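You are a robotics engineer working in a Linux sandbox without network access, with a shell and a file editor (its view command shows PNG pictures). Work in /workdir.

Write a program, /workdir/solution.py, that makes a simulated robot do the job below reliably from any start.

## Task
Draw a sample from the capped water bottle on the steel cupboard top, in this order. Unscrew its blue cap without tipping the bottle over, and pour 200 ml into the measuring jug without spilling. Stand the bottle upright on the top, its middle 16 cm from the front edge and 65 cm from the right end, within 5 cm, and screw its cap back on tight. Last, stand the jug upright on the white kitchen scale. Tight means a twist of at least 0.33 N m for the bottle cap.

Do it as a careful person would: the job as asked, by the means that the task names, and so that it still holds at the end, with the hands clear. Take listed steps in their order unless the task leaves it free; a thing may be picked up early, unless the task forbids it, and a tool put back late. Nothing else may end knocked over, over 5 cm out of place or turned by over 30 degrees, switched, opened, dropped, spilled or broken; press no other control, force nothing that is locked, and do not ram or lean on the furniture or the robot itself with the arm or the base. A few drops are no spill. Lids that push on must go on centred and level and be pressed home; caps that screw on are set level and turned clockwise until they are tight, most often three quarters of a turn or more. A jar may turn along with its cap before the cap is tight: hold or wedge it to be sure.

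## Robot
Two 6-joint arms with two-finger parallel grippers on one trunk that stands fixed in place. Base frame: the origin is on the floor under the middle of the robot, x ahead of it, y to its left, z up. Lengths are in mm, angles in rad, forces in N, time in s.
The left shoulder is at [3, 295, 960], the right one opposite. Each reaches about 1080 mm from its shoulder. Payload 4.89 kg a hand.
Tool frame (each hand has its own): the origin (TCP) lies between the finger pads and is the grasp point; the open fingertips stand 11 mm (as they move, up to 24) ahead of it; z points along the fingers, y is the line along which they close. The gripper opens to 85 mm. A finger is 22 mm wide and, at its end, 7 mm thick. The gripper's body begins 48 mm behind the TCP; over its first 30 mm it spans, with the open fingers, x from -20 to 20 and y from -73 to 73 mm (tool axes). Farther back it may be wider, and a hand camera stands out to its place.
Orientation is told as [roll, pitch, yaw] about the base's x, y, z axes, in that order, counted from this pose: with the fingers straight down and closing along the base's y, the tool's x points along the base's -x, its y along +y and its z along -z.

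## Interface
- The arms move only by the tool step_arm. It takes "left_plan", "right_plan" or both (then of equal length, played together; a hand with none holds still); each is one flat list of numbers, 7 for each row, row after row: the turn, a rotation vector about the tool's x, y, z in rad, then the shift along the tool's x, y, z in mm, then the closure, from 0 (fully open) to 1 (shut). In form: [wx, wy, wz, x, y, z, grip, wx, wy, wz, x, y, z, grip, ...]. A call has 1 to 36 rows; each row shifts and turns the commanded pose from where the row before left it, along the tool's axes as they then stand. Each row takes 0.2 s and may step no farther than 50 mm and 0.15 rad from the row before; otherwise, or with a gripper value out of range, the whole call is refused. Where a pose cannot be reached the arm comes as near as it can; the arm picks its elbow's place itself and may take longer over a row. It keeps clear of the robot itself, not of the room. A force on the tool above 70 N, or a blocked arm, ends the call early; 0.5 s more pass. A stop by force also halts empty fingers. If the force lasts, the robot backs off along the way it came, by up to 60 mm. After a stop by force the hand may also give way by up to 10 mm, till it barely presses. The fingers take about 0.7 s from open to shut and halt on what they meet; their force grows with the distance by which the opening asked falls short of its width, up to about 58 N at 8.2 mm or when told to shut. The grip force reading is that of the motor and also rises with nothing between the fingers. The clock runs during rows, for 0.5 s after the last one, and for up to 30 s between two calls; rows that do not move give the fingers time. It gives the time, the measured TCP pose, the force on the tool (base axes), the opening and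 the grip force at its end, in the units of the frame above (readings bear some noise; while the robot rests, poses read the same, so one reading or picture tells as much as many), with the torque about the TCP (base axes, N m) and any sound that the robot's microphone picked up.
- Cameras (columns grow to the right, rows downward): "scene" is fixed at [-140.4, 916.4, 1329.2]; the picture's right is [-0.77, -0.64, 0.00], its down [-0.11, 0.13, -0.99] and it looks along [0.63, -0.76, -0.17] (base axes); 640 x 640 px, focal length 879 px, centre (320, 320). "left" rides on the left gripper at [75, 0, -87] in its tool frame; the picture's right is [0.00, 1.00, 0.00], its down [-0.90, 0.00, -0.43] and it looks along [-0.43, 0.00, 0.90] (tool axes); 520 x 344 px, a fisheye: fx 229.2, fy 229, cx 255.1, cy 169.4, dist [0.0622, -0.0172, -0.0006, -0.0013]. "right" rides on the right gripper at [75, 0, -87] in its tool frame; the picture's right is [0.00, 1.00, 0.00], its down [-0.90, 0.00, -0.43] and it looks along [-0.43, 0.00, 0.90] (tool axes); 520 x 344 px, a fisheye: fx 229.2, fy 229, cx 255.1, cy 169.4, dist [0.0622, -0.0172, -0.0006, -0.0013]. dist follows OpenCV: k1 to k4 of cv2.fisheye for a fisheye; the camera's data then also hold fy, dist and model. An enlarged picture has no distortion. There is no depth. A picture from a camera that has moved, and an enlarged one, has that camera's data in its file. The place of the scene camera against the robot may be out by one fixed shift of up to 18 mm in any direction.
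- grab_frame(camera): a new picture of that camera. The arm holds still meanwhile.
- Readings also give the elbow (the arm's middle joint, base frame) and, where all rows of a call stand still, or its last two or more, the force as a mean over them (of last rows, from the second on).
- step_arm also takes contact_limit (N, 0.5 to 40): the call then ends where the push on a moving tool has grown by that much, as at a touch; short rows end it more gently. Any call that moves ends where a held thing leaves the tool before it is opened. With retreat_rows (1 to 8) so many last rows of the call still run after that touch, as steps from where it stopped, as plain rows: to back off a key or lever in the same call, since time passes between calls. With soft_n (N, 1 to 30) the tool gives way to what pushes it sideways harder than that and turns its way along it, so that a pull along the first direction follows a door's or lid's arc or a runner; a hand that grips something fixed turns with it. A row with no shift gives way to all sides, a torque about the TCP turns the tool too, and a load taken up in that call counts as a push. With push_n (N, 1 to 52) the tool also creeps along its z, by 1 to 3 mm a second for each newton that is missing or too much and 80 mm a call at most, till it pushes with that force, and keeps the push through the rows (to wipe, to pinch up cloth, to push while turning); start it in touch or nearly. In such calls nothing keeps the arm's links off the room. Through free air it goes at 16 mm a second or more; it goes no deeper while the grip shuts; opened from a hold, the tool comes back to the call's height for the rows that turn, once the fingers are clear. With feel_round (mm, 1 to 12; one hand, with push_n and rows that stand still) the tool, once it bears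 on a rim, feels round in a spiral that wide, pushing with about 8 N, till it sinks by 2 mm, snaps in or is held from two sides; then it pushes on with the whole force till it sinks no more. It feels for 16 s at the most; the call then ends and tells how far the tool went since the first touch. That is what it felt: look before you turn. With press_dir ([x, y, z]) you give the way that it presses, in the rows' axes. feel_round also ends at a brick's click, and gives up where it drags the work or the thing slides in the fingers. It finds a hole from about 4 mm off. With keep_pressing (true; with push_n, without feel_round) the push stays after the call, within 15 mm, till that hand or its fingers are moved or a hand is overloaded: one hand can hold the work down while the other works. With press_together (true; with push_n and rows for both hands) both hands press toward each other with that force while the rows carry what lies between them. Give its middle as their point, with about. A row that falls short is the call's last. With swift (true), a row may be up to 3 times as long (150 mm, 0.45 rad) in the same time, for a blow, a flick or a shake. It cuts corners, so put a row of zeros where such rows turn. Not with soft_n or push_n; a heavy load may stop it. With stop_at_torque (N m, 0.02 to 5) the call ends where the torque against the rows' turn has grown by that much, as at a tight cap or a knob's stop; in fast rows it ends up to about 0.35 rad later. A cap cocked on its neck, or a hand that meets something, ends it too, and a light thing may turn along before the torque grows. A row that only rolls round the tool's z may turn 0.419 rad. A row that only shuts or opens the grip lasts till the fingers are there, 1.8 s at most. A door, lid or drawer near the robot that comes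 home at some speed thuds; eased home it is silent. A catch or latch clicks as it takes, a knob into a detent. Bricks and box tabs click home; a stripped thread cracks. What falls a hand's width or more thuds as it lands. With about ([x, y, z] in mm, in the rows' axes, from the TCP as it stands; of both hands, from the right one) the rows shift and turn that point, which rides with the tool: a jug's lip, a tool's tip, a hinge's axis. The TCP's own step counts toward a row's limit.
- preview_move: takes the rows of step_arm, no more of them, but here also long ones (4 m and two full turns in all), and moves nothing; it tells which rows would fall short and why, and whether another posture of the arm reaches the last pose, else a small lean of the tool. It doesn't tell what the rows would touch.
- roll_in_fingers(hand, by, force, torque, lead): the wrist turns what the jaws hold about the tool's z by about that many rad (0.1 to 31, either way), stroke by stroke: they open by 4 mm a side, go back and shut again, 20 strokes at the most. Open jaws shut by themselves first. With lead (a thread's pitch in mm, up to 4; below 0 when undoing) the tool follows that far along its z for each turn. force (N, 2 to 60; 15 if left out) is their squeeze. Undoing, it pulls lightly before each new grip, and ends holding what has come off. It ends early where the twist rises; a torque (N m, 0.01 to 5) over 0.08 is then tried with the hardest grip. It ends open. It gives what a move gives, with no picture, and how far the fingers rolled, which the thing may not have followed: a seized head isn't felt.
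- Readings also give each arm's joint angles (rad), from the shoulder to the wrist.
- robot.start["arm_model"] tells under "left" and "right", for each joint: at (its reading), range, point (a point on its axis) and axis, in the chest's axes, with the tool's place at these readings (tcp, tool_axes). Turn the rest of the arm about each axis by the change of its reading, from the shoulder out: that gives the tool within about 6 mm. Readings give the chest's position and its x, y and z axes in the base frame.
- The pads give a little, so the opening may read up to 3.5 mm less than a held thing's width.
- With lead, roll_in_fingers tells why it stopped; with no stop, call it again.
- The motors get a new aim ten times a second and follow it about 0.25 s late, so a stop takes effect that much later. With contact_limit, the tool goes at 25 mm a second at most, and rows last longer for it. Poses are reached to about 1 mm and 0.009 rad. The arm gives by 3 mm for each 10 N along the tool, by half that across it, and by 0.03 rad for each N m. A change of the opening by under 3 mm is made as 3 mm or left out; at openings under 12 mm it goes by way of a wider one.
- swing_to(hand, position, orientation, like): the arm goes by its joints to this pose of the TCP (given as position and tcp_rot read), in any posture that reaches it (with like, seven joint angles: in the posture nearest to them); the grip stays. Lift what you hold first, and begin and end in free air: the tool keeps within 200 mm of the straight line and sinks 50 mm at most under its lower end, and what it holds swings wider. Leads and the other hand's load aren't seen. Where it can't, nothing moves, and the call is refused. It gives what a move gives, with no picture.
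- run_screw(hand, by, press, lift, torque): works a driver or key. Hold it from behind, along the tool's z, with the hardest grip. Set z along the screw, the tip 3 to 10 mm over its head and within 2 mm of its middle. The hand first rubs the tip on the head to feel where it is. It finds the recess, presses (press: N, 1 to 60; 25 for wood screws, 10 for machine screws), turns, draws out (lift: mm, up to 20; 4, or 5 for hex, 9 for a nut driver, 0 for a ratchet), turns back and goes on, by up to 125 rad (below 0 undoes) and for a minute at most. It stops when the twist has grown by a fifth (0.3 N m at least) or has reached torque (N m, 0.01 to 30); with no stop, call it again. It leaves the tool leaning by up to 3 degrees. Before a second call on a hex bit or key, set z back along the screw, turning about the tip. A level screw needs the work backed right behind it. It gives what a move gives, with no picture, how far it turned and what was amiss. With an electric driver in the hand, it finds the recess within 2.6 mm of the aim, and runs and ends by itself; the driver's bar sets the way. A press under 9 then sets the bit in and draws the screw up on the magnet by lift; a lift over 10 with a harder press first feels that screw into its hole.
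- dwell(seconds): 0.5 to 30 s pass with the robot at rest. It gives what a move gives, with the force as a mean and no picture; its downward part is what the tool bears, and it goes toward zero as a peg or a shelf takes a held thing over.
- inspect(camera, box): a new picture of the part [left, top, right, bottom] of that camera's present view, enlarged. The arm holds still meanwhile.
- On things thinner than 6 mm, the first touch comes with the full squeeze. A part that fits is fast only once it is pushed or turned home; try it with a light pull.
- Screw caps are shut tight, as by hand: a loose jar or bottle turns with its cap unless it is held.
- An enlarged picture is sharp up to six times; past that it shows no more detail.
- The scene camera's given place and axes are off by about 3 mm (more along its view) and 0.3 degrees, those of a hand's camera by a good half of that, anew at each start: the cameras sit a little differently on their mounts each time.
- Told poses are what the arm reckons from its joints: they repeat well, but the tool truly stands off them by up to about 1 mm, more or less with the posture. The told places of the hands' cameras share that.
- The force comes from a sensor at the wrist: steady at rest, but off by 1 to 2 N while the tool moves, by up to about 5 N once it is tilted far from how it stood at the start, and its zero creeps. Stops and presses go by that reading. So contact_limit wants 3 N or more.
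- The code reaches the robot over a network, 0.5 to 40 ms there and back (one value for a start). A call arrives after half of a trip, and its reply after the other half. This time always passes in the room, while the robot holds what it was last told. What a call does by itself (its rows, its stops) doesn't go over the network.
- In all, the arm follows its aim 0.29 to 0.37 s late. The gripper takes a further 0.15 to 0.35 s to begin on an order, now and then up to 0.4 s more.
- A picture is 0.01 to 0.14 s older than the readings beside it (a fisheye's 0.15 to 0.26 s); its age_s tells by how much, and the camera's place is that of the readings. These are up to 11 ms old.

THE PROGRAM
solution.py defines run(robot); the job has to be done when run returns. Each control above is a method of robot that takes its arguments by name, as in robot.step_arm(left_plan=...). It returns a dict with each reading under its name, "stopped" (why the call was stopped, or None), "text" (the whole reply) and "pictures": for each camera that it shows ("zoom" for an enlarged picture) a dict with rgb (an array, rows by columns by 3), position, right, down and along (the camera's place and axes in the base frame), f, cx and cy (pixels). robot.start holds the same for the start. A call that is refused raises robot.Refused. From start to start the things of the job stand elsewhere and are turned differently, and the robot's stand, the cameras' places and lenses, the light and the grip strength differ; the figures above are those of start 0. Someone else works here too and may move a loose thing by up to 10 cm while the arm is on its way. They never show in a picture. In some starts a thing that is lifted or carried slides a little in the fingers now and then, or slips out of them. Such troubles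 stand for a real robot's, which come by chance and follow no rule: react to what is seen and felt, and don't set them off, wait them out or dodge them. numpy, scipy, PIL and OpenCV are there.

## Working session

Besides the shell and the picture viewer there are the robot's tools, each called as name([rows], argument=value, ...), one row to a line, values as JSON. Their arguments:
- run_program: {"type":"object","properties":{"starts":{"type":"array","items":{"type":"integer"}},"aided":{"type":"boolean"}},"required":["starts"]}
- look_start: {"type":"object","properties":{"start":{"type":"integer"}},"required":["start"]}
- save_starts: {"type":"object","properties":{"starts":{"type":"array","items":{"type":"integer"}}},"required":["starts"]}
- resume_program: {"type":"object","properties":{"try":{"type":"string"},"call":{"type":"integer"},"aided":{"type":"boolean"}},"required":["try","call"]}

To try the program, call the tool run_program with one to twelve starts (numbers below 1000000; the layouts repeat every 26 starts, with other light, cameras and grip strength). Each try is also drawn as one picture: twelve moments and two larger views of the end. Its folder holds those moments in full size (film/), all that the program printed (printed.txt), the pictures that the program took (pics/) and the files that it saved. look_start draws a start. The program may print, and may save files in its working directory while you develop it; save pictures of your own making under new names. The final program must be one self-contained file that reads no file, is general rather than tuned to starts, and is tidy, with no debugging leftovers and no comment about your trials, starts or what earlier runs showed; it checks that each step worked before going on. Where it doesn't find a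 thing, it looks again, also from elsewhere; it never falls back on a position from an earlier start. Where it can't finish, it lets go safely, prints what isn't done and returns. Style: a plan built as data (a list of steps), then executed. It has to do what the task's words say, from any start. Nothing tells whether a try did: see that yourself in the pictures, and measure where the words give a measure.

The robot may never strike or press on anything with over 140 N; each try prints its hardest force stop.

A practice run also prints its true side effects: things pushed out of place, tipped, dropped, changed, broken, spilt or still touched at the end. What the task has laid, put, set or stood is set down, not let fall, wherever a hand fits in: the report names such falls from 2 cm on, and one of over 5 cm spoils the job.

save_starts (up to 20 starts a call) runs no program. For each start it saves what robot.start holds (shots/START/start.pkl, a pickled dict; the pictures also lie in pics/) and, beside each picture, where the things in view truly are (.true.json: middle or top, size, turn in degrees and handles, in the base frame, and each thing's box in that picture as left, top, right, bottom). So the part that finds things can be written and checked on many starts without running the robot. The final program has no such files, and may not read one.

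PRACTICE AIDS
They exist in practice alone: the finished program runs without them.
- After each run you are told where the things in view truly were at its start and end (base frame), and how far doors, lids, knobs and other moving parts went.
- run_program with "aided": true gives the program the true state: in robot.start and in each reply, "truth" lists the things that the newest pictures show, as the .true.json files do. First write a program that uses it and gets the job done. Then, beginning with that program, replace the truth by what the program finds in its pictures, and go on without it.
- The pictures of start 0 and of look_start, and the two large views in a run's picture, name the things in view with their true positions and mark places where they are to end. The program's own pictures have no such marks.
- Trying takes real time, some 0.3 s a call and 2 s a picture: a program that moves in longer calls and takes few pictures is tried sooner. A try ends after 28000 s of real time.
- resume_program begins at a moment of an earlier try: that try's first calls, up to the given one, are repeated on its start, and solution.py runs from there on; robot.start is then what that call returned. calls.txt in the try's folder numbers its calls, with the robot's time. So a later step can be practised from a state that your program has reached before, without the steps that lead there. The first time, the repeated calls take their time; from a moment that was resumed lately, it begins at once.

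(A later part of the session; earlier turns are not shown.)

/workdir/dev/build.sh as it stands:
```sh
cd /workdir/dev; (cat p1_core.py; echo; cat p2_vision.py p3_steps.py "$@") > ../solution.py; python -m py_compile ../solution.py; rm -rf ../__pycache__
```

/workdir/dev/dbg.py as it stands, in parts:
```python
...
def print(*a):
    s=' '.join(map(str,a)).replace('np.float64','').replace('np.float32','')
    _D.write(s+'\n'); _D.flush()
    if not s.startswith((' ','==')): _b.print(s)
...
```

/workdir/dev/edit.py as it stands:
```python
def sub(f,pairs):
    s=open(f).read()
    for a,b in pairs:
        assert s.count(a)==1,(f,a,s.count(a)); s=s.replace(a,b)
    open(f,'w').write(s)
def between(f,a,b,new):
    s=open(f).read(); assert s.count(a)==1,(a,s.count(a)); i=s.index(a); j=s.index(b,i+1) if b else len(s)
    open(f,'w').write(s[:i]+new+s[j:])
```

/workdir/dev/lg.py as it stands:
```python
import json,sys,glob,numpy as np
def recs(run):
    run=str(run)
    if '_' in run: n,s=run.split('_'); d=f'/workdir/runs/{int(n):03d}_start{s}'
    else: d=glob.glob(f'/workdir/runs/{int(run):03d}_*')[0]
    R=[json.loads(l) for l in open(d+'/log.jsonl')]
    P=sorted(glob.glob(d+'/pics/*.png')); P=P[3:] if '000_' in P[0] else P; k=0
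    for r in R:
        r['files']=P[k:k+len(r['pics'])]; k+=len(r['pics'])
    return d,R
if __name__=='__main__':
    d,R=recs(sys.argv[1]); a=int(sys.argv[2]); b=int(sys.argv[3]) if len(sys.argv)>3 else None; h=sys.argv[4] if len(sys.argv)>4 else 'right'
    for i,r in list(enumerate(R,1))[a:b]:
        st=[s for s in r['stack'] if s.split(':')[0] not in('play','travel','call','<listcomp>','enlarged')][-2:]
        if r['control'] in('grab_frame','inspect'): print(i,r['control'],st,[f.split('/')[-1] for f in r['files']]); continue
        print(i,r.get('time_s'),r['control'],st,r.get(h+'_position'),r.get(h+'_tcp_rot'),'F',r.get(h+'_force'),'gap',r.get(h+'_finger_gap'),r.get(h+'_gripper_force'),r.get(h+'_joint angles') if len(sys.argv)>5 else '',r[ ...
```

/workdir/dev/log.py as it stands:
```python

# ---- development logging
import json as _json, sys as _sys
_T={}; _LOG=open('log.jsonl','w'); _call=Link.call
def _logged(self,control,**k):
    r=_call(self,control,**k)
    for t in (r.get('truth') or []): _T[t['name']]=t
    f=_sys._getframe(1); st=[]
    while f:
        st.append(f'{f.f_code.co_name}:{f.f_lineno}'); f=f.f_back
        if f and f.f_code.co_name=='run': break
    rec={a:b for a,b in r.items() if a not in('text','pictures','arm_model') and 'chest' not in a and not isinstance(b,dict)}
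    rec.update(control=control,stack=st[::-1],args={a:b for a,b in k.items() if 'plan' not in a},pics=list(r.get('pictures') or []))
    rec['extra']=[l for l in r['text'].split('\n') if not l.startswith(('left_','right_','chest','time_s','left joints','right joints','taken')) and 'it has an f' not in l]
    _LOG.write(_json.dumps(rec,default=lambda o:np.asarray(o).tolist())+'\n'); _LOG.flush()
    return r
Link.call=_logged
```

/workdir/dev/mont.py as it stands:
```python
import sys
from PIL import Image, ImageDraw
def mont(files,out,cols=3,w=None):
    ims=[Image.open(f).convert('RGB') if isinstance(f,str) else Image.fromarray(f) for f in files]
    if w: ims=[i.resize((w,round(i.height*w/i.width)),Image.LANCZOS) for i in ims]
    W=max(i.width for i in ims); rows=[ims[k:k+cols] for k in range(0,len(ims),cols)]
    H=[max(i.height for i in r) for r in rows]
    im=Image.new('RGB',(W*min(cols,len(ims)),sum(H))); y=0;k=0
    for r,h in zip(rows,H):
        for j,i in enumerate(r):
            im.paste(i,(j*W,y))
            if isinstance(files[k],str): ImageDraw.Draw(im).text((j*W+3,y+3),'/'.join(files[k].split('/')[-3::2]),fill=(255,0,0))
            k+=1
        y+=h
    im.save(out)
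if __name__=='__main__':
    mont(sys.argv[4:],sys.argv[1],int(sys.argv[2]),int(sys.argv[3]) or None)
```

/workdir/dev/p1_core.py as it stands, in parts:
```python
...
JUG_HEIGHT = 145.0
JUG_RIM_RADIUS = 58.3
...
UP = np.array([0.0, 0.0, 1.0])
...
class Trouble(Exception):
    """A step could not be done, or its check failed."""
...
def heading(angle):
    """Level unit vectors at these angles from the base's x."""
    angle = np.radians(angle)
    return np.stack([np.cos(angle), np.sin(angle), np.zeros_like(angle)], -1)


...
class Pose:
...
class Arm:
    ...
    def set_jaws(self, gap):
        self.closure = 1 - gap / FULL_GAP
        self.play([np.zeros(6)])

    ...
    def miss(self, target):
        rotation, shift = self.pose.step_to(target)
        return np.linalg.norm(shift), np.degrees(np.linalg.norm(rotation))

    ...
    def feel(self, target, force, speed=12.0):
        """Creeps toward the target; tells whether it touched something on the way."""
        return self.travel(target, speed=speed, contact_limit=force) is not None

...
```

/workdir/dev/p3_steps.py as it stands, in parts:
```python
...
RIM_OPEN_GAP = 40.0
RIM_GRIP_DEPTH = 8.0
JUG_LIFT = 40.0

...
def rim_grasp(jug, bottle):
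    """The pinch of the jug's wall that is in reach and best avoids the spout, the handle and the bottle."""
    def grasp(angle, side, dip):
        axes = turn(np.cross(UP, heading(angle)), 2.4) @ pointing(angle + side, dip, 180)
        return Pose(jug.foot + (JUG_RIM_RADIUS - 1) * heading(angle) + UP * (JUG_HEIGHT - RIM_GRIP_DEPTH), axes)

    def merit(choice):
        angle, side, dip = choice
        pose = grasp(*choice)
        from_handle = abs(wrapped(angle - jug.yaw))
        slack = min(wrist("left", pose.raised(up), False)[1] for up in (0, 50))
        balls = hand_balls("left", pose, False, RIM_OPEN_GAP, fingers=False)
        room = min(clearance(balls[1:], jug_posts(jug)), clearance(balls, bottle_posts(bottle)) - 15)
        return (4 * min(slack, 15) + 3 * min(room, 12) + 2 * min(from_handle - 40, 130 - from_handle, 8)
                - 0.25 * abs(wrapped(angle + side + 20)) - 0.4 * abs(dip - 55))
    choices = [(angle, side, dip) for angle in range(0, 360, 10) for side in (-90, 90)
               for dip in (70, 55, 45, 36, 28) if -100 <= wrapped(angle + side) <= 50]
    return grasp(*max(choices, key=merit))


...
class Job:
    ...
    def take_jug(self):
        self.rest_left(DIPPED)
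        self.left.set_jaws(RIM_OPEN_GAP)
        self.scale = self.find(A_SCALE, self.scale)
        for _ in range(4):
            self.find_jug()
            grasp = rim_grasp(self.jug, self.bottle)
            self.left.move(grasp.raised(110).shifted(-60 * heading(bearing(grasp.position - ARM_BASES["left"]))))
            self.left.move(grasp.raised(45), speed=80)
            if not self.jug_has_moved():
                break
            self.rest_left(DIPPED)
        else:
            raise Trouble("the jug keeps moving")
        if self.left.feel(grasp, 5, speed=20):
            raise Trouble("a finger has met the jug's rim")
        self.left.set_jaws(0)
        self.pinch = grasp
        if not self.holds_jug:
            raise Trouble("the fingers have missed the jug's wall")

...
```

```bash
cd /workdir/dev; cat > /tmp/q.py <<'E'
import json,glob,numpy as np
for d in sorted(glob.glob('/workdir/runs/0[23][0-9]_*')):
    try: R=[json.loads(l) for l in open(d+'/log.jsonl')]
    except: continue
    for i,r in enumerate(R):
        st=[s.split(':')[0] for s in r['stack']]
        if 'take_jug' in st and 'feel' in st:
            n=R[i+1]
            later=[q for q in R[i+2:] if any(s.startswith('stand_jug_on_scale') for s in q['stack']) and q['control']=='step_arm']
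            print(d.split('/')[-1],'dip',round(90+np.degrees(r['left_tcp_rot'][1])),r['left_position'],r['left_force'],'stop' if r['stopped'] else '', 'gap',n['left_finger_gap'],n['left_force'],[q['left_finger_gap'] for q in later[:3]], later[1]['left_torque'] if len(later)>1 else '')
E
python /tmp/q.py
```

```text
020_start0 dip 45 [1019.2, 83.0, 1037.0] [0.4, 1.8, 1.1]  gap 7.8 [1.1, 1.7, 2.0] [7.8, 6.8, 6.8] [0.05, 0.14, -0.1]
020_start0 dip 36 [1020.1, 82.3, 1037.5] [0.7, 1.2, 2.2]  gap 9.6 [1.3, 1.3, 4.6] [9.6, 9.6, 9.3] [0.02, 0.11, -0.2]
020_start9 dip 55 [815.3, 121.3, 1037.7] [0.6, -3.0, 0.5]  gap 6.8 [0.0, -2.2, 0.0] [6.8, 6.8, 6.8] [0.51, 0.13, 0.15]
020_start9 dip 55 [816.3, 121.1, 1037.0] [-0.3, -2.1, 0.8]  gap 6.8 [0.4, -2.0, 1.0] [6.8, 6.8, 6.8] [0.38, 0.11, 0.12]
020_start9 dip 55 [817.9, 120.3, 1036.9] [-0.1, -2.3, 0.3]  gap 6.8 [-0.2, -2.1, 1.0] [6.8, 6.8, 6.8] [0.31, 0.13, 0.07]
021_start0 dip 45 [1019.1, 81.9, 1037.3] [0.8, 1.2, 2.3]  gap 7.8 [0.9, 1.5, 2.3] [7.8, 7.8, 7.8] [0.11, 0.14, -0.21]
023_start1 dip 55 [787.5, -105.2, 1036.5] [-0.8, 0.6, -0.5]  gap 6.7 [-1.1, 1.1, 0.4] [6.3, 6.3, 6.3] [-0.27, -0.01, -0.07]
023_start11 dip 55 [923.5, -4.7, 1036.8] [0.4, 0.4, 0.3]  gap 6.8 [0.0, -0.1, 0.2] [6.8, 6.5, 6.5] [-0.29, 0.02, -0.05]
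023_start14 dip 45 [992.8, 31.8, 1037.8] [-2.7, 0.8, 1.0]  gap 7.3 [-1.7, -0.3, 2.2] [7.3, 7.3, 7.3] [0.17, -0.24, -0.03]
023_start17 dip 55 [854.9, -53.0, 1037.5] [-0.8, -0.9, 1.2]  gap 6.4 [-1.0, -0.5, 1.4] [6.4, 6.4, 6.4] [-0.08, 0.05, 0.02]
023_start18 dip 55 [821.0, 125.7, 1037.6] [-0.7, -1.1, -1.6]  gap 6.5 [-1.2, -0.7, -0.7] [6.5, 6.1, 6.1] [0.37, -0.24, 0.18]
023_start21 dip 55 [960.1, 77.0, 1037.9] [0.8, 1.3, 1.1]  gap 6.5 [-0.6, 0.5, 1.2] [6.5, 6.5, 6.5] [0.21, -0.02, -0.08]
023_start5 dip 45 [970.8, 37.3, 1036.9] [0.1, 3.3, -3.3]  gap 7.1 [0.5, 3.4, -2.8] [7.1, 7.1, 7.1] [-0.32, -0.34, -0.41]
023_start9 dip 55 [815.0, 122.6, 1037.4] [0.2, -2.5, 0.7]  gap 6.8 [0.0, -3.0, 0.2] [6.4, 6.4, 6.4] [0.5, 0.01, 0.15]
027_start15 dip 55 [951.2, 41.6, 1036.4] [-0.6, 1.9, 0.0]  gap 6.4 [0.1, 2.1, 1.0] [6.4, 6.4, 6.4] [0.0, -0.08, -0.14]
027_start19 dip 55 [825.2, 90.5, 1037.1] [-0.2, -1.6, 0.6]  gap 6.5 [-0.6, -1.3, 0.6] [6.5, 6.5, 6.5] [0.31, -0.04, 0.18]
027_start23 dip 55 [862.1, 46.7, 1036.8] [-0.3, -1.1, 1.5]  gap 6.4 [-0.1, 0.0, 1.5] [6.4, 6.4, 6.4] [0.27, 0.04, 0.04]
027_start24 dip 55 [854.8, 20.9, 1037.9] [1.4, 0.2, 1.3]  gap 6.8 [0.9, -0.7, 2.3] [6.5, 6.1, 6.1] [-0.2, 0.38, -0.1]
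027_start25 dip 55 [938.7, 45.3, 1037.1] [-2.3, 1.0, 2.9]  gap 6.5 [-2.7, 1.4, 3.1] [6.5, 6.5, 6.5] [0.21, -0.09, 0.02]
027_start28 dip 55 [871.4, 70.6, 1036.6] [0.6, 0.8, -0.8]  gap 6.5 [-0.3, 1.2, 0.0] [6.5, 6.5, 6.5] [0.06, -0.01, -0.06]
027_start29 dip 55 [932.9, 55.0, 1036.7] [-1.4, 0.3, 0.0]  gap 6.4 [-1.1, -0.5, 1.1] [6.4, 6.1, 6.1] [0.24, -0.22, 0.08]
027_start30 dip 55 [867.9, 44.7, 1037.1] [-1.6, 1.4, 0.2]  gap 6.0 [-1.3, 1.4, -0.2] [6.0, 6.0, 6.0] [0.09, -0.17, 0.02]
027_start32 dip 55 [986.5, 102.3, 1036.4] [0.1, -0.2, -2.2]  gap 6.3 [0.9, -0.6, -1.2] [6.3, 6.3, 6.3] [0.23, -0.1, 0.05]
027_start33 dip 55 [867.3, -93.3, 1037.2] [-0.6, 0.5, -1.2]  gap 6.1 [-0.5, 0.0, -0.6] [6.1, 4.2, 4.2] [-0.29, 0.18, -0.09]
027_start34 dip 55 [837.2, -61.8, 1037.4] [-0.6, 0.6, 1.3]  gap 6.8 [-1.1, 0.4, 1.6] [6.8, 6.4, 6.4] [-0.09, 0.26, -0.04]
027_start36 dip 55 [869.5, 74.4, 1037.1] [1.4, 0.2, -0.9]  gap 6.3 [0.7, 1.3, 0.2] [6.3, 6.3, 6.3] [0.21, 0.08, -0.01]
034_start16 dip 28 [959.3, -44.7, 1039.0] [-0.9, -1.8, 2.0] stop gap 39.6 [-0.8, -1.9, 1.9] [8.5, 6.4, 6.4] [-0.05, 0.37, 0.0]
034_start16 dip 28 [958.5, -45.9, 1038.8] [0.7, -1.7, 5.4]  gap 8.7 [1.4, -2.3, 5.5] [8.5, 6.4, 6.4] [-0.05, 0.37, 0.0]
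034_start42 dip 28 [961.7, -41.0, 1040.6] [-2.2, 0.8, 2.3] stop gap 40.3 [-2.1, 0.6, 2.1] [] 
034_start42 dip 28 [962.4, -41.7, 1040.3] [-2.2, 1.0, 2.5] stop gap 40.3 [-2.0, 1.0, 1.9] [] 
034_start42 dip 28 [960.3, -42.6, 1040.5] [-2.2, 0.9, 2.0] stop gap 40.3 [-2.0, 0.9, 1.9] [] 
034_start52 dip 45 [1022.5, 85.6, 1037.3] [-0.2, -0.6, -2.0]  gap 8.0 [0.0, -1.0, -1.8] [8.0, 8.0, 8.0] [0.22, -0.37, 0.03]
034_start54 dip 55 [865.0, 68.0, 1037.3] [-0.5, 0.9, -0.6]  gap 6.4 [-0.2, 0.6, 0.3] [6.4, 6.4, 6.4] [0.22, -0.09, -0.01]
034_start55 dip 55 [930.9, 53.3, 1037.7] [-0.1, -1.5, 0.8]  gap 6.5 [-0.1, -2.4, 0.8] [4.2, 4.2, 4.2] [0.42, 0.08, 0.08]
034_start56 dip 55 [868.0, 43.6, 1037.3] [-0.2, 1.2, -2.5]  gap 6.1 [0.3, 0.5, -1.6] [6.1, 6.1, 6.1] [0.19, -0.2, 0.01]
034_start58 dip 55 [989.3, 104.8, 1037.4] [-0.8, -1.9, -0.9]  gap 6.5 [-1.3, -0.9, 0.2] [6.5, 6.5, 6.5] [0.27, -0.19, 0.09]
034_start59 dip 55 [869.5, -92.4, 1037.9] [0.4, 0.8, -1.0]  gap 6.0 [0.0, 0.9, -0.1] [6.0, 6.0, 6.0] [-0.33, 0.2, -0.07]
034_start60 dip 55 [836.1, -63.1, 1037.5] [1.9, -0.7, -1.0]  gap 6.8 [1.3, -0.7, -0.6] [6.8, 6.4, 6.4] [0.05, -0.09, 0.19]
034_start62 dip 55 [877.7, 71.7, 1037.4] [2.7, 0.2, 0.8]  gap 6.3 [3.3, 0.3, 0.8] [6.3, 5.7, 5.7] [0.15, 0.39, -0.12]
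034_start64 dip 55 [971.7, 40.0, 1037.6] [-0.5, -0.9, 0.4]  gap 6.4 [1.0, -1.4, 1.3] [6.4, 6.4, 6.4] [0.28, -0.1, 0.07]
034_start65 dip 55 [818.6, 120.8, 1037.3] [-1.1, 0.0, -0.4]  gap 6.3 [-1.7, -0.5, 0.5] [6.3, 6.3, 6.3] [0.29, -0.11, 0.07]
```

```bash
cd /workdir/dev; cp p3_steps.py p3_steps_v5.py; cat > /tmp/e.py <<'E'
import sys; sys.path.insert(0,'/workdir/dev')
from edit import *
sub('p3_steps.py',[
("RIM_GRIP_DEPTH = 8.0\n","RIM_GRIP_DEPTHS = {70: 8.0, 55: 8.0, 45: 7.0, 36: 4.5, 28: 2.0}  # by the dip of the fingers\n"),
("""        return Pose(jug.foot + (JUG_RIM_RADIUS - 1) * heading(angle) + UP * (JUG_HEIGHT - RIM_GRIP_DEPTH), axes)
""","""        rim = jug.foot + (JUG_RIM_RADIUS - 1) * heading(angle) + UP * JUG_HEIGHT
        return Pose(rim - UP * RIM_GRIP_DEPTHS[dip], axes)
"""),
("for dip in (70, 55, 45, 36, 28) if -100","for dip in RIM_GRIP_DEPTHS if -100"),
("""        if self.left.feel(grasp, 5, speed=20):
            raise Trouble("a finger has met the jug's rim")
        self.left.set_jaws(0)
        self.pinch = grasp
""","""        if self.left.feel(grasp, 5, speed=20) and self.left.miss(grasp)[0] > 4:
            raise Trouble("a finger has met the jug's rim")
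        self.pinch = self.left.pose
        self.left.set_jaws(0)
"""),
])
E
python /tmp/e.py; sh build.sh log.py dbg.py; python chk.py | tail -3
```

```text
undefined []
unused []
long [1663, 1664, 1665, 1687, 1691, 1692, 1698]
```

run_program(starts=[68,94,38,46,48,72,74,35,37,40,43,44])

```text
start 68: the program ran to its end; ended at 485 s after 214 calls; force stops 0; side effects: none; picture: runs/035_start68/film.png
truly, at the start (base frame, mm): capped water bottle middle [765.0, -88.0, 1017.0], turned -141.0 degrees; measuring jug middle [1016.0, -9.0, 972.0], turned 76.0 degrees; packing cupboard top top [842.0, -100.0, 900.0], turned -90.0 degrees; kitchen scale pan top [665.0, 194.0, 918.0], turned 180.0 degrees; bottle cap middle [765.0, -88.0, 1130.0], turned -141.0 degrees; kitchen scale tare button middle [610.0, 298.0, 919.0], slid to -0.0 (shut 0.0, open 2.0); kitchen scale middle [665.0, 212.0, 909.0], turned 180.0 degrees
truly, at the end (base frame, mm): capped water bottle middle [712.0, -151.0, 1017.0], turned -138.0 degrees; measuring jug middle [648.0, 195.0, 990.0], turned 125.0 degrees; packing cupboard top top [842.0, -100.0, 900.0], turned -90.0 degrees; kitchen scale pan top [665.0, 194.0, 918.0], turned 180.0 degrees; kitchen scale tare button middle [610.0, 298.0, 919.0], slid to -0.0 (shut 0.0, open 2.0); kitchen scale middle [665.0, 212.0, 909.0], turned 180.0 degrees; bottle cap middle [712.0, -151.0, 1130.0], turned -151.0 degrees; sponge middle [688.0, 500.0, 916.0]
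truly, parts that move: kitchen scale tare button slides from 0 (shut) to 2 (open) mm: -0 at the start, -0 to -0 on the way, -0 at the end
The jug holds 203 ml.
The cap bears 0.60 N m.
The job is done.

start 94: the program ran to its end; ended at 460 s after 227 calls; force stops 0; side effects: none; picture: runs/035_start94/film.png
truly, at the start (base frame, mm): capped water bottle middle [765.0, -88.0, 1017.0], turned -141.0 degrees; measuring jug middle [1016.0, -9.0, 972.0], turned 76.0 degrees; kitchen scale pan top [665.0, 194.0, 918.0], turned 180.0 degrees
truly, at the end (base frame, mm): capped water bottle middle [699.0, -152.0, 1017.0], turned -139.0 degrees; measuring jug middle [656.0, 193.0, 990.0], turned 125.0 degrees; packing cupboard top top [842.0, -100.0, 900.0], turned -90.0 degrees; kitchen scale tare button middle [610.0, 298.0, 919.0], slid to -0.0 (shut 0.0, open 2.0); kitchen scale middle [665.0, 212.0, 909.0], turned 180.0 degrees; bottle cap middle [699.0, -152.0, 1130.0], turned -143.0 degrees; sponge middle [688.0, 500.0, 916.0]
truly, parts that move: kitchen scale tare button slides from 0 (shut) to 2 (open) mm: -0 at the start, -0 to -0 on the way, -0 at the end
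The jug holds 195 ml.
The cap bears 0.59 N m.
The job is done.

start 38: the program ran to its end; ended at 391 s after 173 calls; force stops 0; side effects: none; picture: runs/035_start38/film.png
truly, at the start (base frame, mm): capped water bottle middle [739.0, -71.0, 1017.0], turned 140.0 degrees; measuring jug middle [963.0, -11.0, 972.0], turned 17.0 degrees; packing cupboard top top [842.0, -100.0, 900.0], turned -90.0 degrees; kitchen scale pan top [665.0, 194.0, 918.0], turned 180.0 degrees; bottle cap middle [739.0, -71.0, 1130.0], turned 140.0 degrees
truly, at the end (base frame, mm): capped water bottle middle [706.0, -152.0, 1017.0], turned 149.0 degrees; measuring jug middle [683.0, 202.0, 990.0], turned 25.0 degrees; packing cupboard top top [842.0, -100.0, 900.0], turned -90.0 degrees; kitchen scale pan top [665.0, 194.0, 918.0], turned 180.0 degrees; kitchen scale tare button middle [610.0, 298.0, 919.0], slid to -0.0 (shut 0.0, open 2.0); kitchen scale middle [665.0, 212.0, 909.0], turned 180.0 degrees; bottle cap middle [706.0, -152.0, 1130.0], turned 139.0 degrees; sponge middle [688.0, 500.0, 916.0]
truly, parts that move: kitchen scale tare button slides from 0 (shut) to 2 (open) mm: -0 at the start, -0 to -0 on the way, -0 at the end
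The jug holds 198 ml.
The cap bears 0.68 N m.
The job is done.

start 46: the program ran to its end; ended at 430 s after 184 calls; force stops 0; side effects: none; picture: runs/035_start46/film.png
truly, at the start (base frame, mm): capped water bottle middle [766.0, -103.0, 1017.0], turned -36.0 degrees; measuring jug middle [1003.0, 36.0, 972.0], turned -95.0 degrees; kitchen scale pan top [665.0, 194.0, 918.0], turned 180.0 degrees; kitchen scale tare button middle [610.0, 298.0, 919.0], slid to -0.0 (shut 0.0, open 2.0); kitchen scale middle [665.0, 212.0, 909.0], turned 180.0 degrees
truly, at the end (base frame, mm): capped water bottle middle [703.0, -151.0, 1017.0], turned -31.0 degrees; measuring jug middle [676.0, 172.0, 990.0], turned -70.0 degrees; packing cupboard top top [842.0, -100.0, 900.0], turned -90.0 degrees; kitchen scale pan top [665.0, 194.0, 918.0], turned 180.0 degrees; kitchen scale tare button middle [610.0, 298.0, 919.0], slid to -0.0 (shut 0.0, open 2.0); kitchen scale middle [665.0, 212.0, 909.0], turned 180.0 degrees; bottle cap middle [703.0, -151.0, 1130.0], turned -40.0 degrees; sponge middle [688.0, 500.0, 916.0]
truly, parts that move: kitchen scale tare button slides from 0 (shut) to 2 (open) mm: -0 at the start, -0 to -0 on the way, -0 at the end; descaler spray trigger turns from 0 (shut) to 20 (open) degrees: -0 at the start, -0 to -0 on the way, -0 at the end
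The jug holds 205 ml.
The cap bears 0.69 N m.
The job is done.

start 48: the program ran to its end; ended at 400 s after 176 calls; force stops 0; side effects: none; picture: runs/035_start48/film.png
truly, at the start (base frame, mm): capped water bottle middle [743.0, -148.0, 1017.0], turned 6.0 degrees; measuring jug middle [925.0, -45.0, 972.0], turned -133.0 degrees; packing cupboard top top [892.0, -150.0, 900.0], turned -90.0 degrees; kitchen scale pan top [715.0, 144.0, 918.0], turned 180.0 degrees; bottle cap middle [743.0, -148.0, 1130.0], turned 6.0 degrees; kitchen scale tare button middle [660.0, 248.0, 919.0], slid to -0.0 (shut 0.0, open 2.0); kitchen scale middle [715.0, 162.0, 909.0], turned 180.0 degrees
truly, at the end (base frame, mm): capped water bottle middle [754.0, -198.0, 1017.0], turned -3.0 degrees; measuring jug middle [698.0, 142.0, 990.0], turned -172.0 degrees; packing cupboard top top [892.0, -150.0, 900.0], turned -90.0 degrees; kitchen scale pan top [715.0, 144.0, 918.0], turned 180.0 degrees; kitchen scale tare button middle [660.0, 248.0, 919.0], slid to -0.0 (shut 0.0, open 2.0); kitchen scale middle [715.0, 162.0, 909.0], turned 180.0 degrees; bottle cap middle [754.0, -198.0, 1130.0], turned -8.0 degrees; sponge middle [738.0, 450.0, 916.0]
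truly, parts that move: kitchen scale tare button slides from 0 (shut) to 2 (open) mm: -0 at the start, -0 to -0 on the way, -0 at the end; descaler spray trigger turns from 0 (shut) to 20 (open) degrees: -0 at the start, -0 to -0 on the way, -0 at the end
The jug holds 201 ml.
The cap bears 0.82 N m.
The job is done.

start 72: the program ran to its end; ended at 415 s after 183 calls; force stops 0; side effects: none; picture: runs/035_start72/film.png
truly, at the start (base frame, mm): capped water bottle middle [766.0, -103.0, 1017.0], turned -36.0 degrees; measuring jug middle [1003.0, 36.0, 972.0], turned -95.0 degrees; packing cupboard top top [842.0, -100.0, 900.0], turned -90.0 degrees; kitchen scale pan top [665.0, 194.0, 918.0], turned 180.0 degrees; bottle cap middle [766.0, -103.0, 1130.0], turned -36.0 degrees
truly, at the end (base frame, mm): capped water bottle middle [705.0, -152.0, 1017.0], turned -30.0 degrees; measuring jug middle [672.0, 175.0, 990.0], turned -61.0 degrees; packing cupboard top top [842.0, -100.0, 900.0], turned -90.0 degrees; kitchen scale pan top [665.0, 194.0, 918.0], turned 180.0 degrees; kitchen scale tare button middle [610.0, 298.0, 919.0], slid to -0.0 (shut 0.0, open 2.0); kitchen scale middle [665.0, 212.0, 909.0], turned 180.0 degrees; bottle cap middle [705.0, -152.0, 1130.0], turned -41.0 degrees; sponge middle [688.0, 500.0, 916.0]
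truly, parts that move: kitchen scale tare button slides from 0 (shut) to 2 (open) mm: -0 at the start, -0 to -0 on the way, -0 at the end; descaler spray trigger turns from 0 (shut) to 20 (open) degrees: -0 at the start, -0 to -0 on the way, -0 at the end
The jug holds 197 ml.
The cap bears 0.70 N m.
The job is done.

start 74: the program ran to its end; ended at 399 s after 171 calls; force stops 0; side effects: none; picture: runs/035_start74/film.png
truly, at the start (base frame, mm): capped water bottle middle [743.0, -148.0, 1017.0], turned 6.0 degrees; measuring jug middle [925.0, -45.0, 972.0], turned -133.0 degrees; packing cupboard top top [892.0, -150.0, 900.0], turned -90.0 degrees; kitchen scale pan top [715.0, 144.0, 918.0], turned 180.0 degrees
truly, at the end (base frame, mm): capped water bottle middle [753.0, -201.0, 1017.0], turned 4.0 degrees; measuring jug middle [703.0, 143.0, 990.0], turned -164.0 degrees; kitchen scale pan top [715.0, 144.0, 918.0], turned 180.0 degrees; kitchen scale middle [715.0, 162.0, 909.0], turned 180.0 degrees; bottle cap middle [753.0, -201.0, 1130.0], turned 0.0 degrees; sponge middle [738.0, 450.0, 916.0]
truly, parts that move: kitchen scale tare button slides from 0 (shut) to 2 (open) mm: -0 at the start, -0 to -0 on the way, -0 at the end; descaler spray trigger turns from 0 (shut) to 20 (open) degrees: -0 at the start, -0 to -0 on the way, -0 at the end
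The jug holds 206 ml.
The cap bears 0.67 N m.
The job is done.

start 35: the program ran to its end; ended at 398 s after 175 calls; force stops 0; side effects: none; picture: runs/035_start35/film.png
truly, at the start (base frame, mm): capped water bottle middle [685.0, -69.0, 1017.0], turned -26.0 degrees; measuring jug middle [785.0, 70.0, 972.0], turned 180.0 degrees; packing cupboard top top [842.0, -100.0, 900.0], turned -90.0 degrees; kitchen scale pan top [665.0, 194.0, 918.0], turned 180.0 degrees; bottle cap middle [685.0, -69.0, 1130.0], turned -26.0 degrees; kitchen scale tare button middle [610.0, 298.0, 919.0], slid to -0.0 (shut 0.0, open 2.0); kitchen scale middle [665.0, 212.0, 909.0], turned 180.0 degrees
truly, at the end (base frame, mm): capped water bottle middle [704.0, -149.0, 1017.0], turned -38.0 degrees; measuring jug middle [652.0, 193.0, 990.0], turned -173.0 degrees; packing cupboard top top [842.0, -100.0, 900.0], turned -90.0 degrees; kitchen scale pan top [665.0, 194.0, 918.0], turned 180.0 degrees; kitchen scale tare button middle [610.0, 298.0, 919.0], slid to -0.0 (shut 0.0, open 2.0); kitchen scale middle [665.0, 212.0, 909.0], turned 180.0 degrees; bottle cap middle [704.0, -149.0, 1130.0], turned -46.0 degrees; sponge middle [688.0, 500.0, 916.0]
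truly, parts that move: kitchen scale tare button slides from 0 (shut) to 2 (open) mm: -0 at the start, -0 to -0 on the way, -0 at the end; descaler spray trigger turns from 0 (shut) to 20 (open) degrees: -0 at the start, -0 to -0 on the way, -0 at the end
The jug holds 203 ml.
The cap bears 0.65 N m.
The job is done.

start 37: the program ran to its end; ended at 409 s after 171 calls; force stops 0; side effects: none; picture: runs/035_start37/film.png
truly, at the start (base frame, mm): capped water bottle middle [714.0, -64.0, 1017.0], turned -123.0 degrees; measuring jug middle [970.0, 18.0, 972.0], turned -86.0 degrees; packing cupboard top top [842.0, -100.0, 900.0], turned -90.0 degrees; kitchen scale pan top [665.0, 194.0, 918.0], turned 180.0 degrees; kitchen scale tare button middle [610.0, 298.0, 919.0], slid to -0.0 (shut 0.0, open 2.0); kitchen scale middle [665.0, 212.0, 909.0], turned 180.0 degrees; bottle cap middle [714.0, -64.0, 1130.0], turned -123.0 degrees
truly, at the end (base frame, mm): capped water bottle middle [704.0, -148.0, 1017.0], turned -139.0 degrees; measuring jug middle [671.0, 176.0, 990.0], turned -65.0 degrees; packing cupboard top top [842.0, -100.0, 900.0], turned -90.0 degrees; kitchen scale pan top [665.0, 194.0, 918.0], turned 180.0 degrees; kitchen scale tare button middle [610.0, 298.0, 919.0], slid to -0.0 (shut 0.0, open 2.0); kitchen scale middle [665.0, 212.0, 909.0], turned 180.0 degrees; bottle cap middle [704.0, -148.0, 1130.0], turned -147.0 degrees; sponge middle [688.0, 500.0, 916.0]
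truly, parts that move: kitchen scale tare button slides from 0 (shut) to 2 (open) mm: -0 at the start, -0 to -0 on the way, -0 at the end; descaler spray trigger turns from 0 (shut) to 20 (open) degrees: -0 at the start, -0 to -0 on the way, -0 at the end
The jug holds 209 ml.
The cap bears 0.61 N m.
The job is done.

start 40: the program ran to its end; ended at 727 s after 353 calls; force stops 0; side effects: none; picture: runs/035_start40/film.png
truly, at the start (base frame, mm): capped water bottle middle [744.0, -64.0, 1017.0], turned 27.0 degrees; measuring jug middle [959.0, -17.0, 972.0], turned 164.0 degrees; packing cupboard top top [842.0, -100.0, 900.0], turned -90.0 degrees; kitchen scale pan top [665.0, 194.0, 918.0], turned 180.0 degrees; kitchen scale tare button middle [610.0, 298.0, 919.0], slid to -0.0 (shut 0.0, open 2.0); kitchen scale middle [665.0, 212.0, 909.0], turned 180.0 degrees; bottle cap middle [744.0, -64.0, 1130.0], turned 27.0 degrees
truly, at the end (base frame, mm): capped water bottle middle [703.0, -155.0, 1017.0], turned 33.0 degrees; measuring jug middle [652.0, 200.0, 990.0], turned 169.0 degrees; packing cupboard top top [842.0, -100.0, 900.0], turned -90.0 degrees; kitchen scale pan top [665.0, 194.0, 918.0], turned 180.0 degrees; kitchen scale tare button middle [610.0, 298.0, 919.0], slid to -0.0 (shut 0.0, open 2.0); kitchen scale middle [665.0, 212.0, 909.0], turned 180.0 degrees; bottle cap middle [703.0, -155.0, 1130.0], turned 21.0 degrees; sponge middle [688.0, 500.0, 916.0]
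truly, parts that move: kitchen scale tare button slides from 0 (shut) to 2 (open) mm: -0 at the start, -0 to -0 on the way, -0 at the end
The jug holds 202 ml.
Trouble while trying to set the cap on the bottle: what the right hand held has slipped.
Trouble while trying to set the cap on the bottle: what the right hand held has slipped.
The cap bears 0.63 N m.
The job is done.

start 43: the program ran to its end; ended at 420 s after 183 calls; force stops 0; side effects: none; picture: runs/035_start43/film.png
truly, at the start (base frame, mm): capped water bottle middle [760.0, -67.0, 1017.0], turned 128.0 degrees; measuring jug middle [903.0, -39.0, 972.0], turned -93.0 degrees; packing cupboard top top [842.0, -100.0, 900.0], turned -90.0 degrees; kitchen scale pan top [665.0, 194.0, 918.0], turned 180.0 degrees; bottle cap middle [760.0, -67.0, 1130.0], turned 128.0 degrees
truly, at the end (base frame, mm): capped water bottle middle [707.0, -150.0, 1017.0], turned 113.0 degrees; measuring jug middle [670.0, 178.0, 990.0], turned -70.0 degrees; packing cupboard top top [842.0, -100.0, 900.0], turned -90.0 degrees; kitchen scale pan top [665.0, 194.0, 918.0], turned 180.0 degrees; kitchen scale tare button middle [610.0, 298.0, 919.0], slid to -0.0 (shut 0.0, open 2.0); kitchen scale middle [665.0, 212.0, 909.0], turned 180.0 degrees; bottle cap middle [707.0, -150.0, 1130.0], turned 111.0 degrees; sponge middle [688.0, 500.0, 916.0]
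truly, parts that move: kitchen scale tare button slides from 0 (shut) to 2 (open) mm: -0 at the start, -0 to -0 on the way, -0 at the end
The jug holds 188 ml.
The cap bears 0.73 N m.
The job is done.

start 44: the program ran to its end; ended at 394 s after 164 calls; force stops 0; side effects: none; picture: runs/035_start44/film.png
truly, at the start (base frame, mm): capped water bottle middle [750.0, -77.0, 1017.0], turned -136.0 degrees; measuring jug middle [785.0, 70.0, 972.0], turned 180.0 degrees; packing cupboard top top [842.0, -100.0, 900.0], turned -90.0 degrees; kitchen scale pan top [665.0, 194.0, 918.0], turned 180.0 degrees; bottle cap middle [750.0, -77.0, 1130.0], turned -136.0 degrees
truly, at the end (base frame, mm): capped water bottle middle [707.0, -149.0, 1017.0], turned 164.0 degrees; measuring jug middle [653.0, 195.0, 990.0], turned -174.0 degrees; packing cupboard top top [842.0, -100.0, 900.0], turned -90.0 degrees; kitchen scale pan top [665.0, 194.0, 918.0], turned 180.0 degrees; kitchen scale tare button middle [610.0, 298.0, 919.0], slid to -0.0 (shut 0.0, open 2.0); kitchen scale middle [665.0, 212.0, 909.0], turned 180.0 degrees; bottle cap middle [707.0, -149.0, 1130.0], turned -151.0 degrees; sponge middle [688.0, 500.0, 916.0]
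truly, parts that move: kitchen scale tare button slides from 0 (shut) to 2 (open) mm: -0 at the start, -0 to -0 on the way, -0 at the end; descaler spray trigger turns from 0 (shut) to 20 (open) degrees: -0 at the start, -0 to -0 on the way, -0 at the end
The jug holds 193 ml.
The cap bears 0.58 N m.
The job is done.
```

```bash
cd /workdir/dev; python rep.py 35; sed -n '/set the cap on/,/screw the cap/p' ../runs/035_start40/dbg.txt | grep -v "fit (" | cut -c1-150; python lg.py 35_40 100 353 right | grep -i "left the tool\|thud\|sound" | cut -c1-400
```

```text
035_start35 V0 460 115.6/116 174.3/176 184.8/207 182.9/207 183.8/207 202.1/207 203.1/-109
035_start37 V0 521 110.0/112 165.7/174 179.1/216 181.9/216 190.6/216 202.1/216 208.9/-48
035_start38 V0 507 107.2/119 166.6/183 185.8/221 185.8/221 190.6/221 196.3/221 198.3/-61
035_start40 V0 495 103.4/111 159.0/175 167.6/214 173.3/214 188.6/214 189.6/214 194.4/214 202.1/-73
035_start43 V0 533 111.8/114 172.4/177 181.0/203 190.6/203 198.3/203 187.7/-36
035_start44 V0 528 135.3/118 170.4/155 183.8/186 195.4/186 193.5/-41
035_start46 V0 423 119.3/115 167.6/164 175.2/205 181.9/205 201.2/208 205.0/-145
035_start48 V0 518 110.0/111 180.0/173 184.8/195 184.8/195 187.7/195 189.6/195 197.3/195 201.2/-50
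035_start68 V0 534 100.6/117 158.1/185 179.1/235 178.1/235 199.2/235 203.1/-35
035_start72 V0 421 106.2/107 176.2/173 182.9/200 185.8/200 186.7/200 192.5/200 197.3/-147
035_start74 V0 405 96.9/108 173.3/184 189.6/212 179.1/212 212.8/212 206.0/-164
035_start94 V0 517 100.6/115 164.7/188 193.5/227 195.4/-52
== set the cap on the bottle 249.0 call 109
Trouble while trying to set the cap on the bottle: what the right hand held has slipped.
    find ('bottle', [707.1, -146.4, 900.0])
    measure_hold ([3.5, 2.6, -0.7], [1.0, 1.4], 56.1, 20.5)
    find_cap_on_neck (None, [-0.5, 0.7, 0.9])
    find ('cap', [783.6, -256.3, 900.0])
    feel ('right', False, [783.5, -255.5, 925.1])
    feel ('right', True, [783.2, -255.8, 925.0])
    find ('bottle', [706.5, -147.4, 900.0])
    measure_hold ([3.6, 2.5, -1.0], [0.9, 1.7], 56.1, 20.9)
    find_mouth ([706.3, -147.9, 900.0], [699.8, -147.2, 900.0])
    find ('cap', [779.6, -252.3, 900.0])
Trouble while trying to set the cap on the bottle: what the right hand held has slipped.
    find ('bottle', [706.1, -147.9, 900.0])
    measure_hold ([3.4, 2.6, 0.1], [0.7, 0.8], 48.4, 30.3)
    find_cap_on_neck (None, [-0.5, 0.7, 0.9])
    find ('cap', [787.6, -248.3, 900.0])
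    feel ('right', False, [782.8, -254.9, 925.2])
    feel ('right', True, [783.6, -256.4, 925.2])
    find ('bottle', [703.4, -152.0, 900.0])
    measure_hold ([2.8, 2.7, 0.6], [1.0, 1.0], 48.8, 28.3)
    find_mouth ([702.9, -157.2, 900.0], [699.5, -152.4, 900.0])
    find ('cap', [779.6, -252.3, 900.0])
    feel ('right', False, [783.9, -254.6, 925.7])
    seating_pose [702.0, -158.3, 1154.4]
    feel ('right', True, [702.5, -157.4, 1152.6])
== screw the cap tight 613.0 call 309
111 253.1 step_arm ['move:413', '_count:1706'] [698.9, -148.2, 1196.9] [-0.002, 0.0, 0.23] F [0.5, -0.4, 0.1] gap 56.3 0.0  ['stopped in row 13 (left hand): the held thing left the tool; the commanded pose is now the measured one']
203 419.4 step_arm ['look_from:1048', '_count:1706'] [727.2, -267.7, 1272.4] [0.007, -0.113, 0.047] F [-0.1, 0.2, -0.7] gap 56.3 0.1  ['stopped in row 2 (left hand): the held thing left the tool; the commanded pose is now the measured one']
204 420.6 step_arm ['set_jaws:380', '_count:1706'] [727.2, -267.6, 1272.5] [0.005, -0.114, 0.047] F [0.1, 0.0, -0.8] gap 56.3 0.0  ['stopped in row 1 (left hand): the held thing left the tool; the commanded pose is now the measured one']
```

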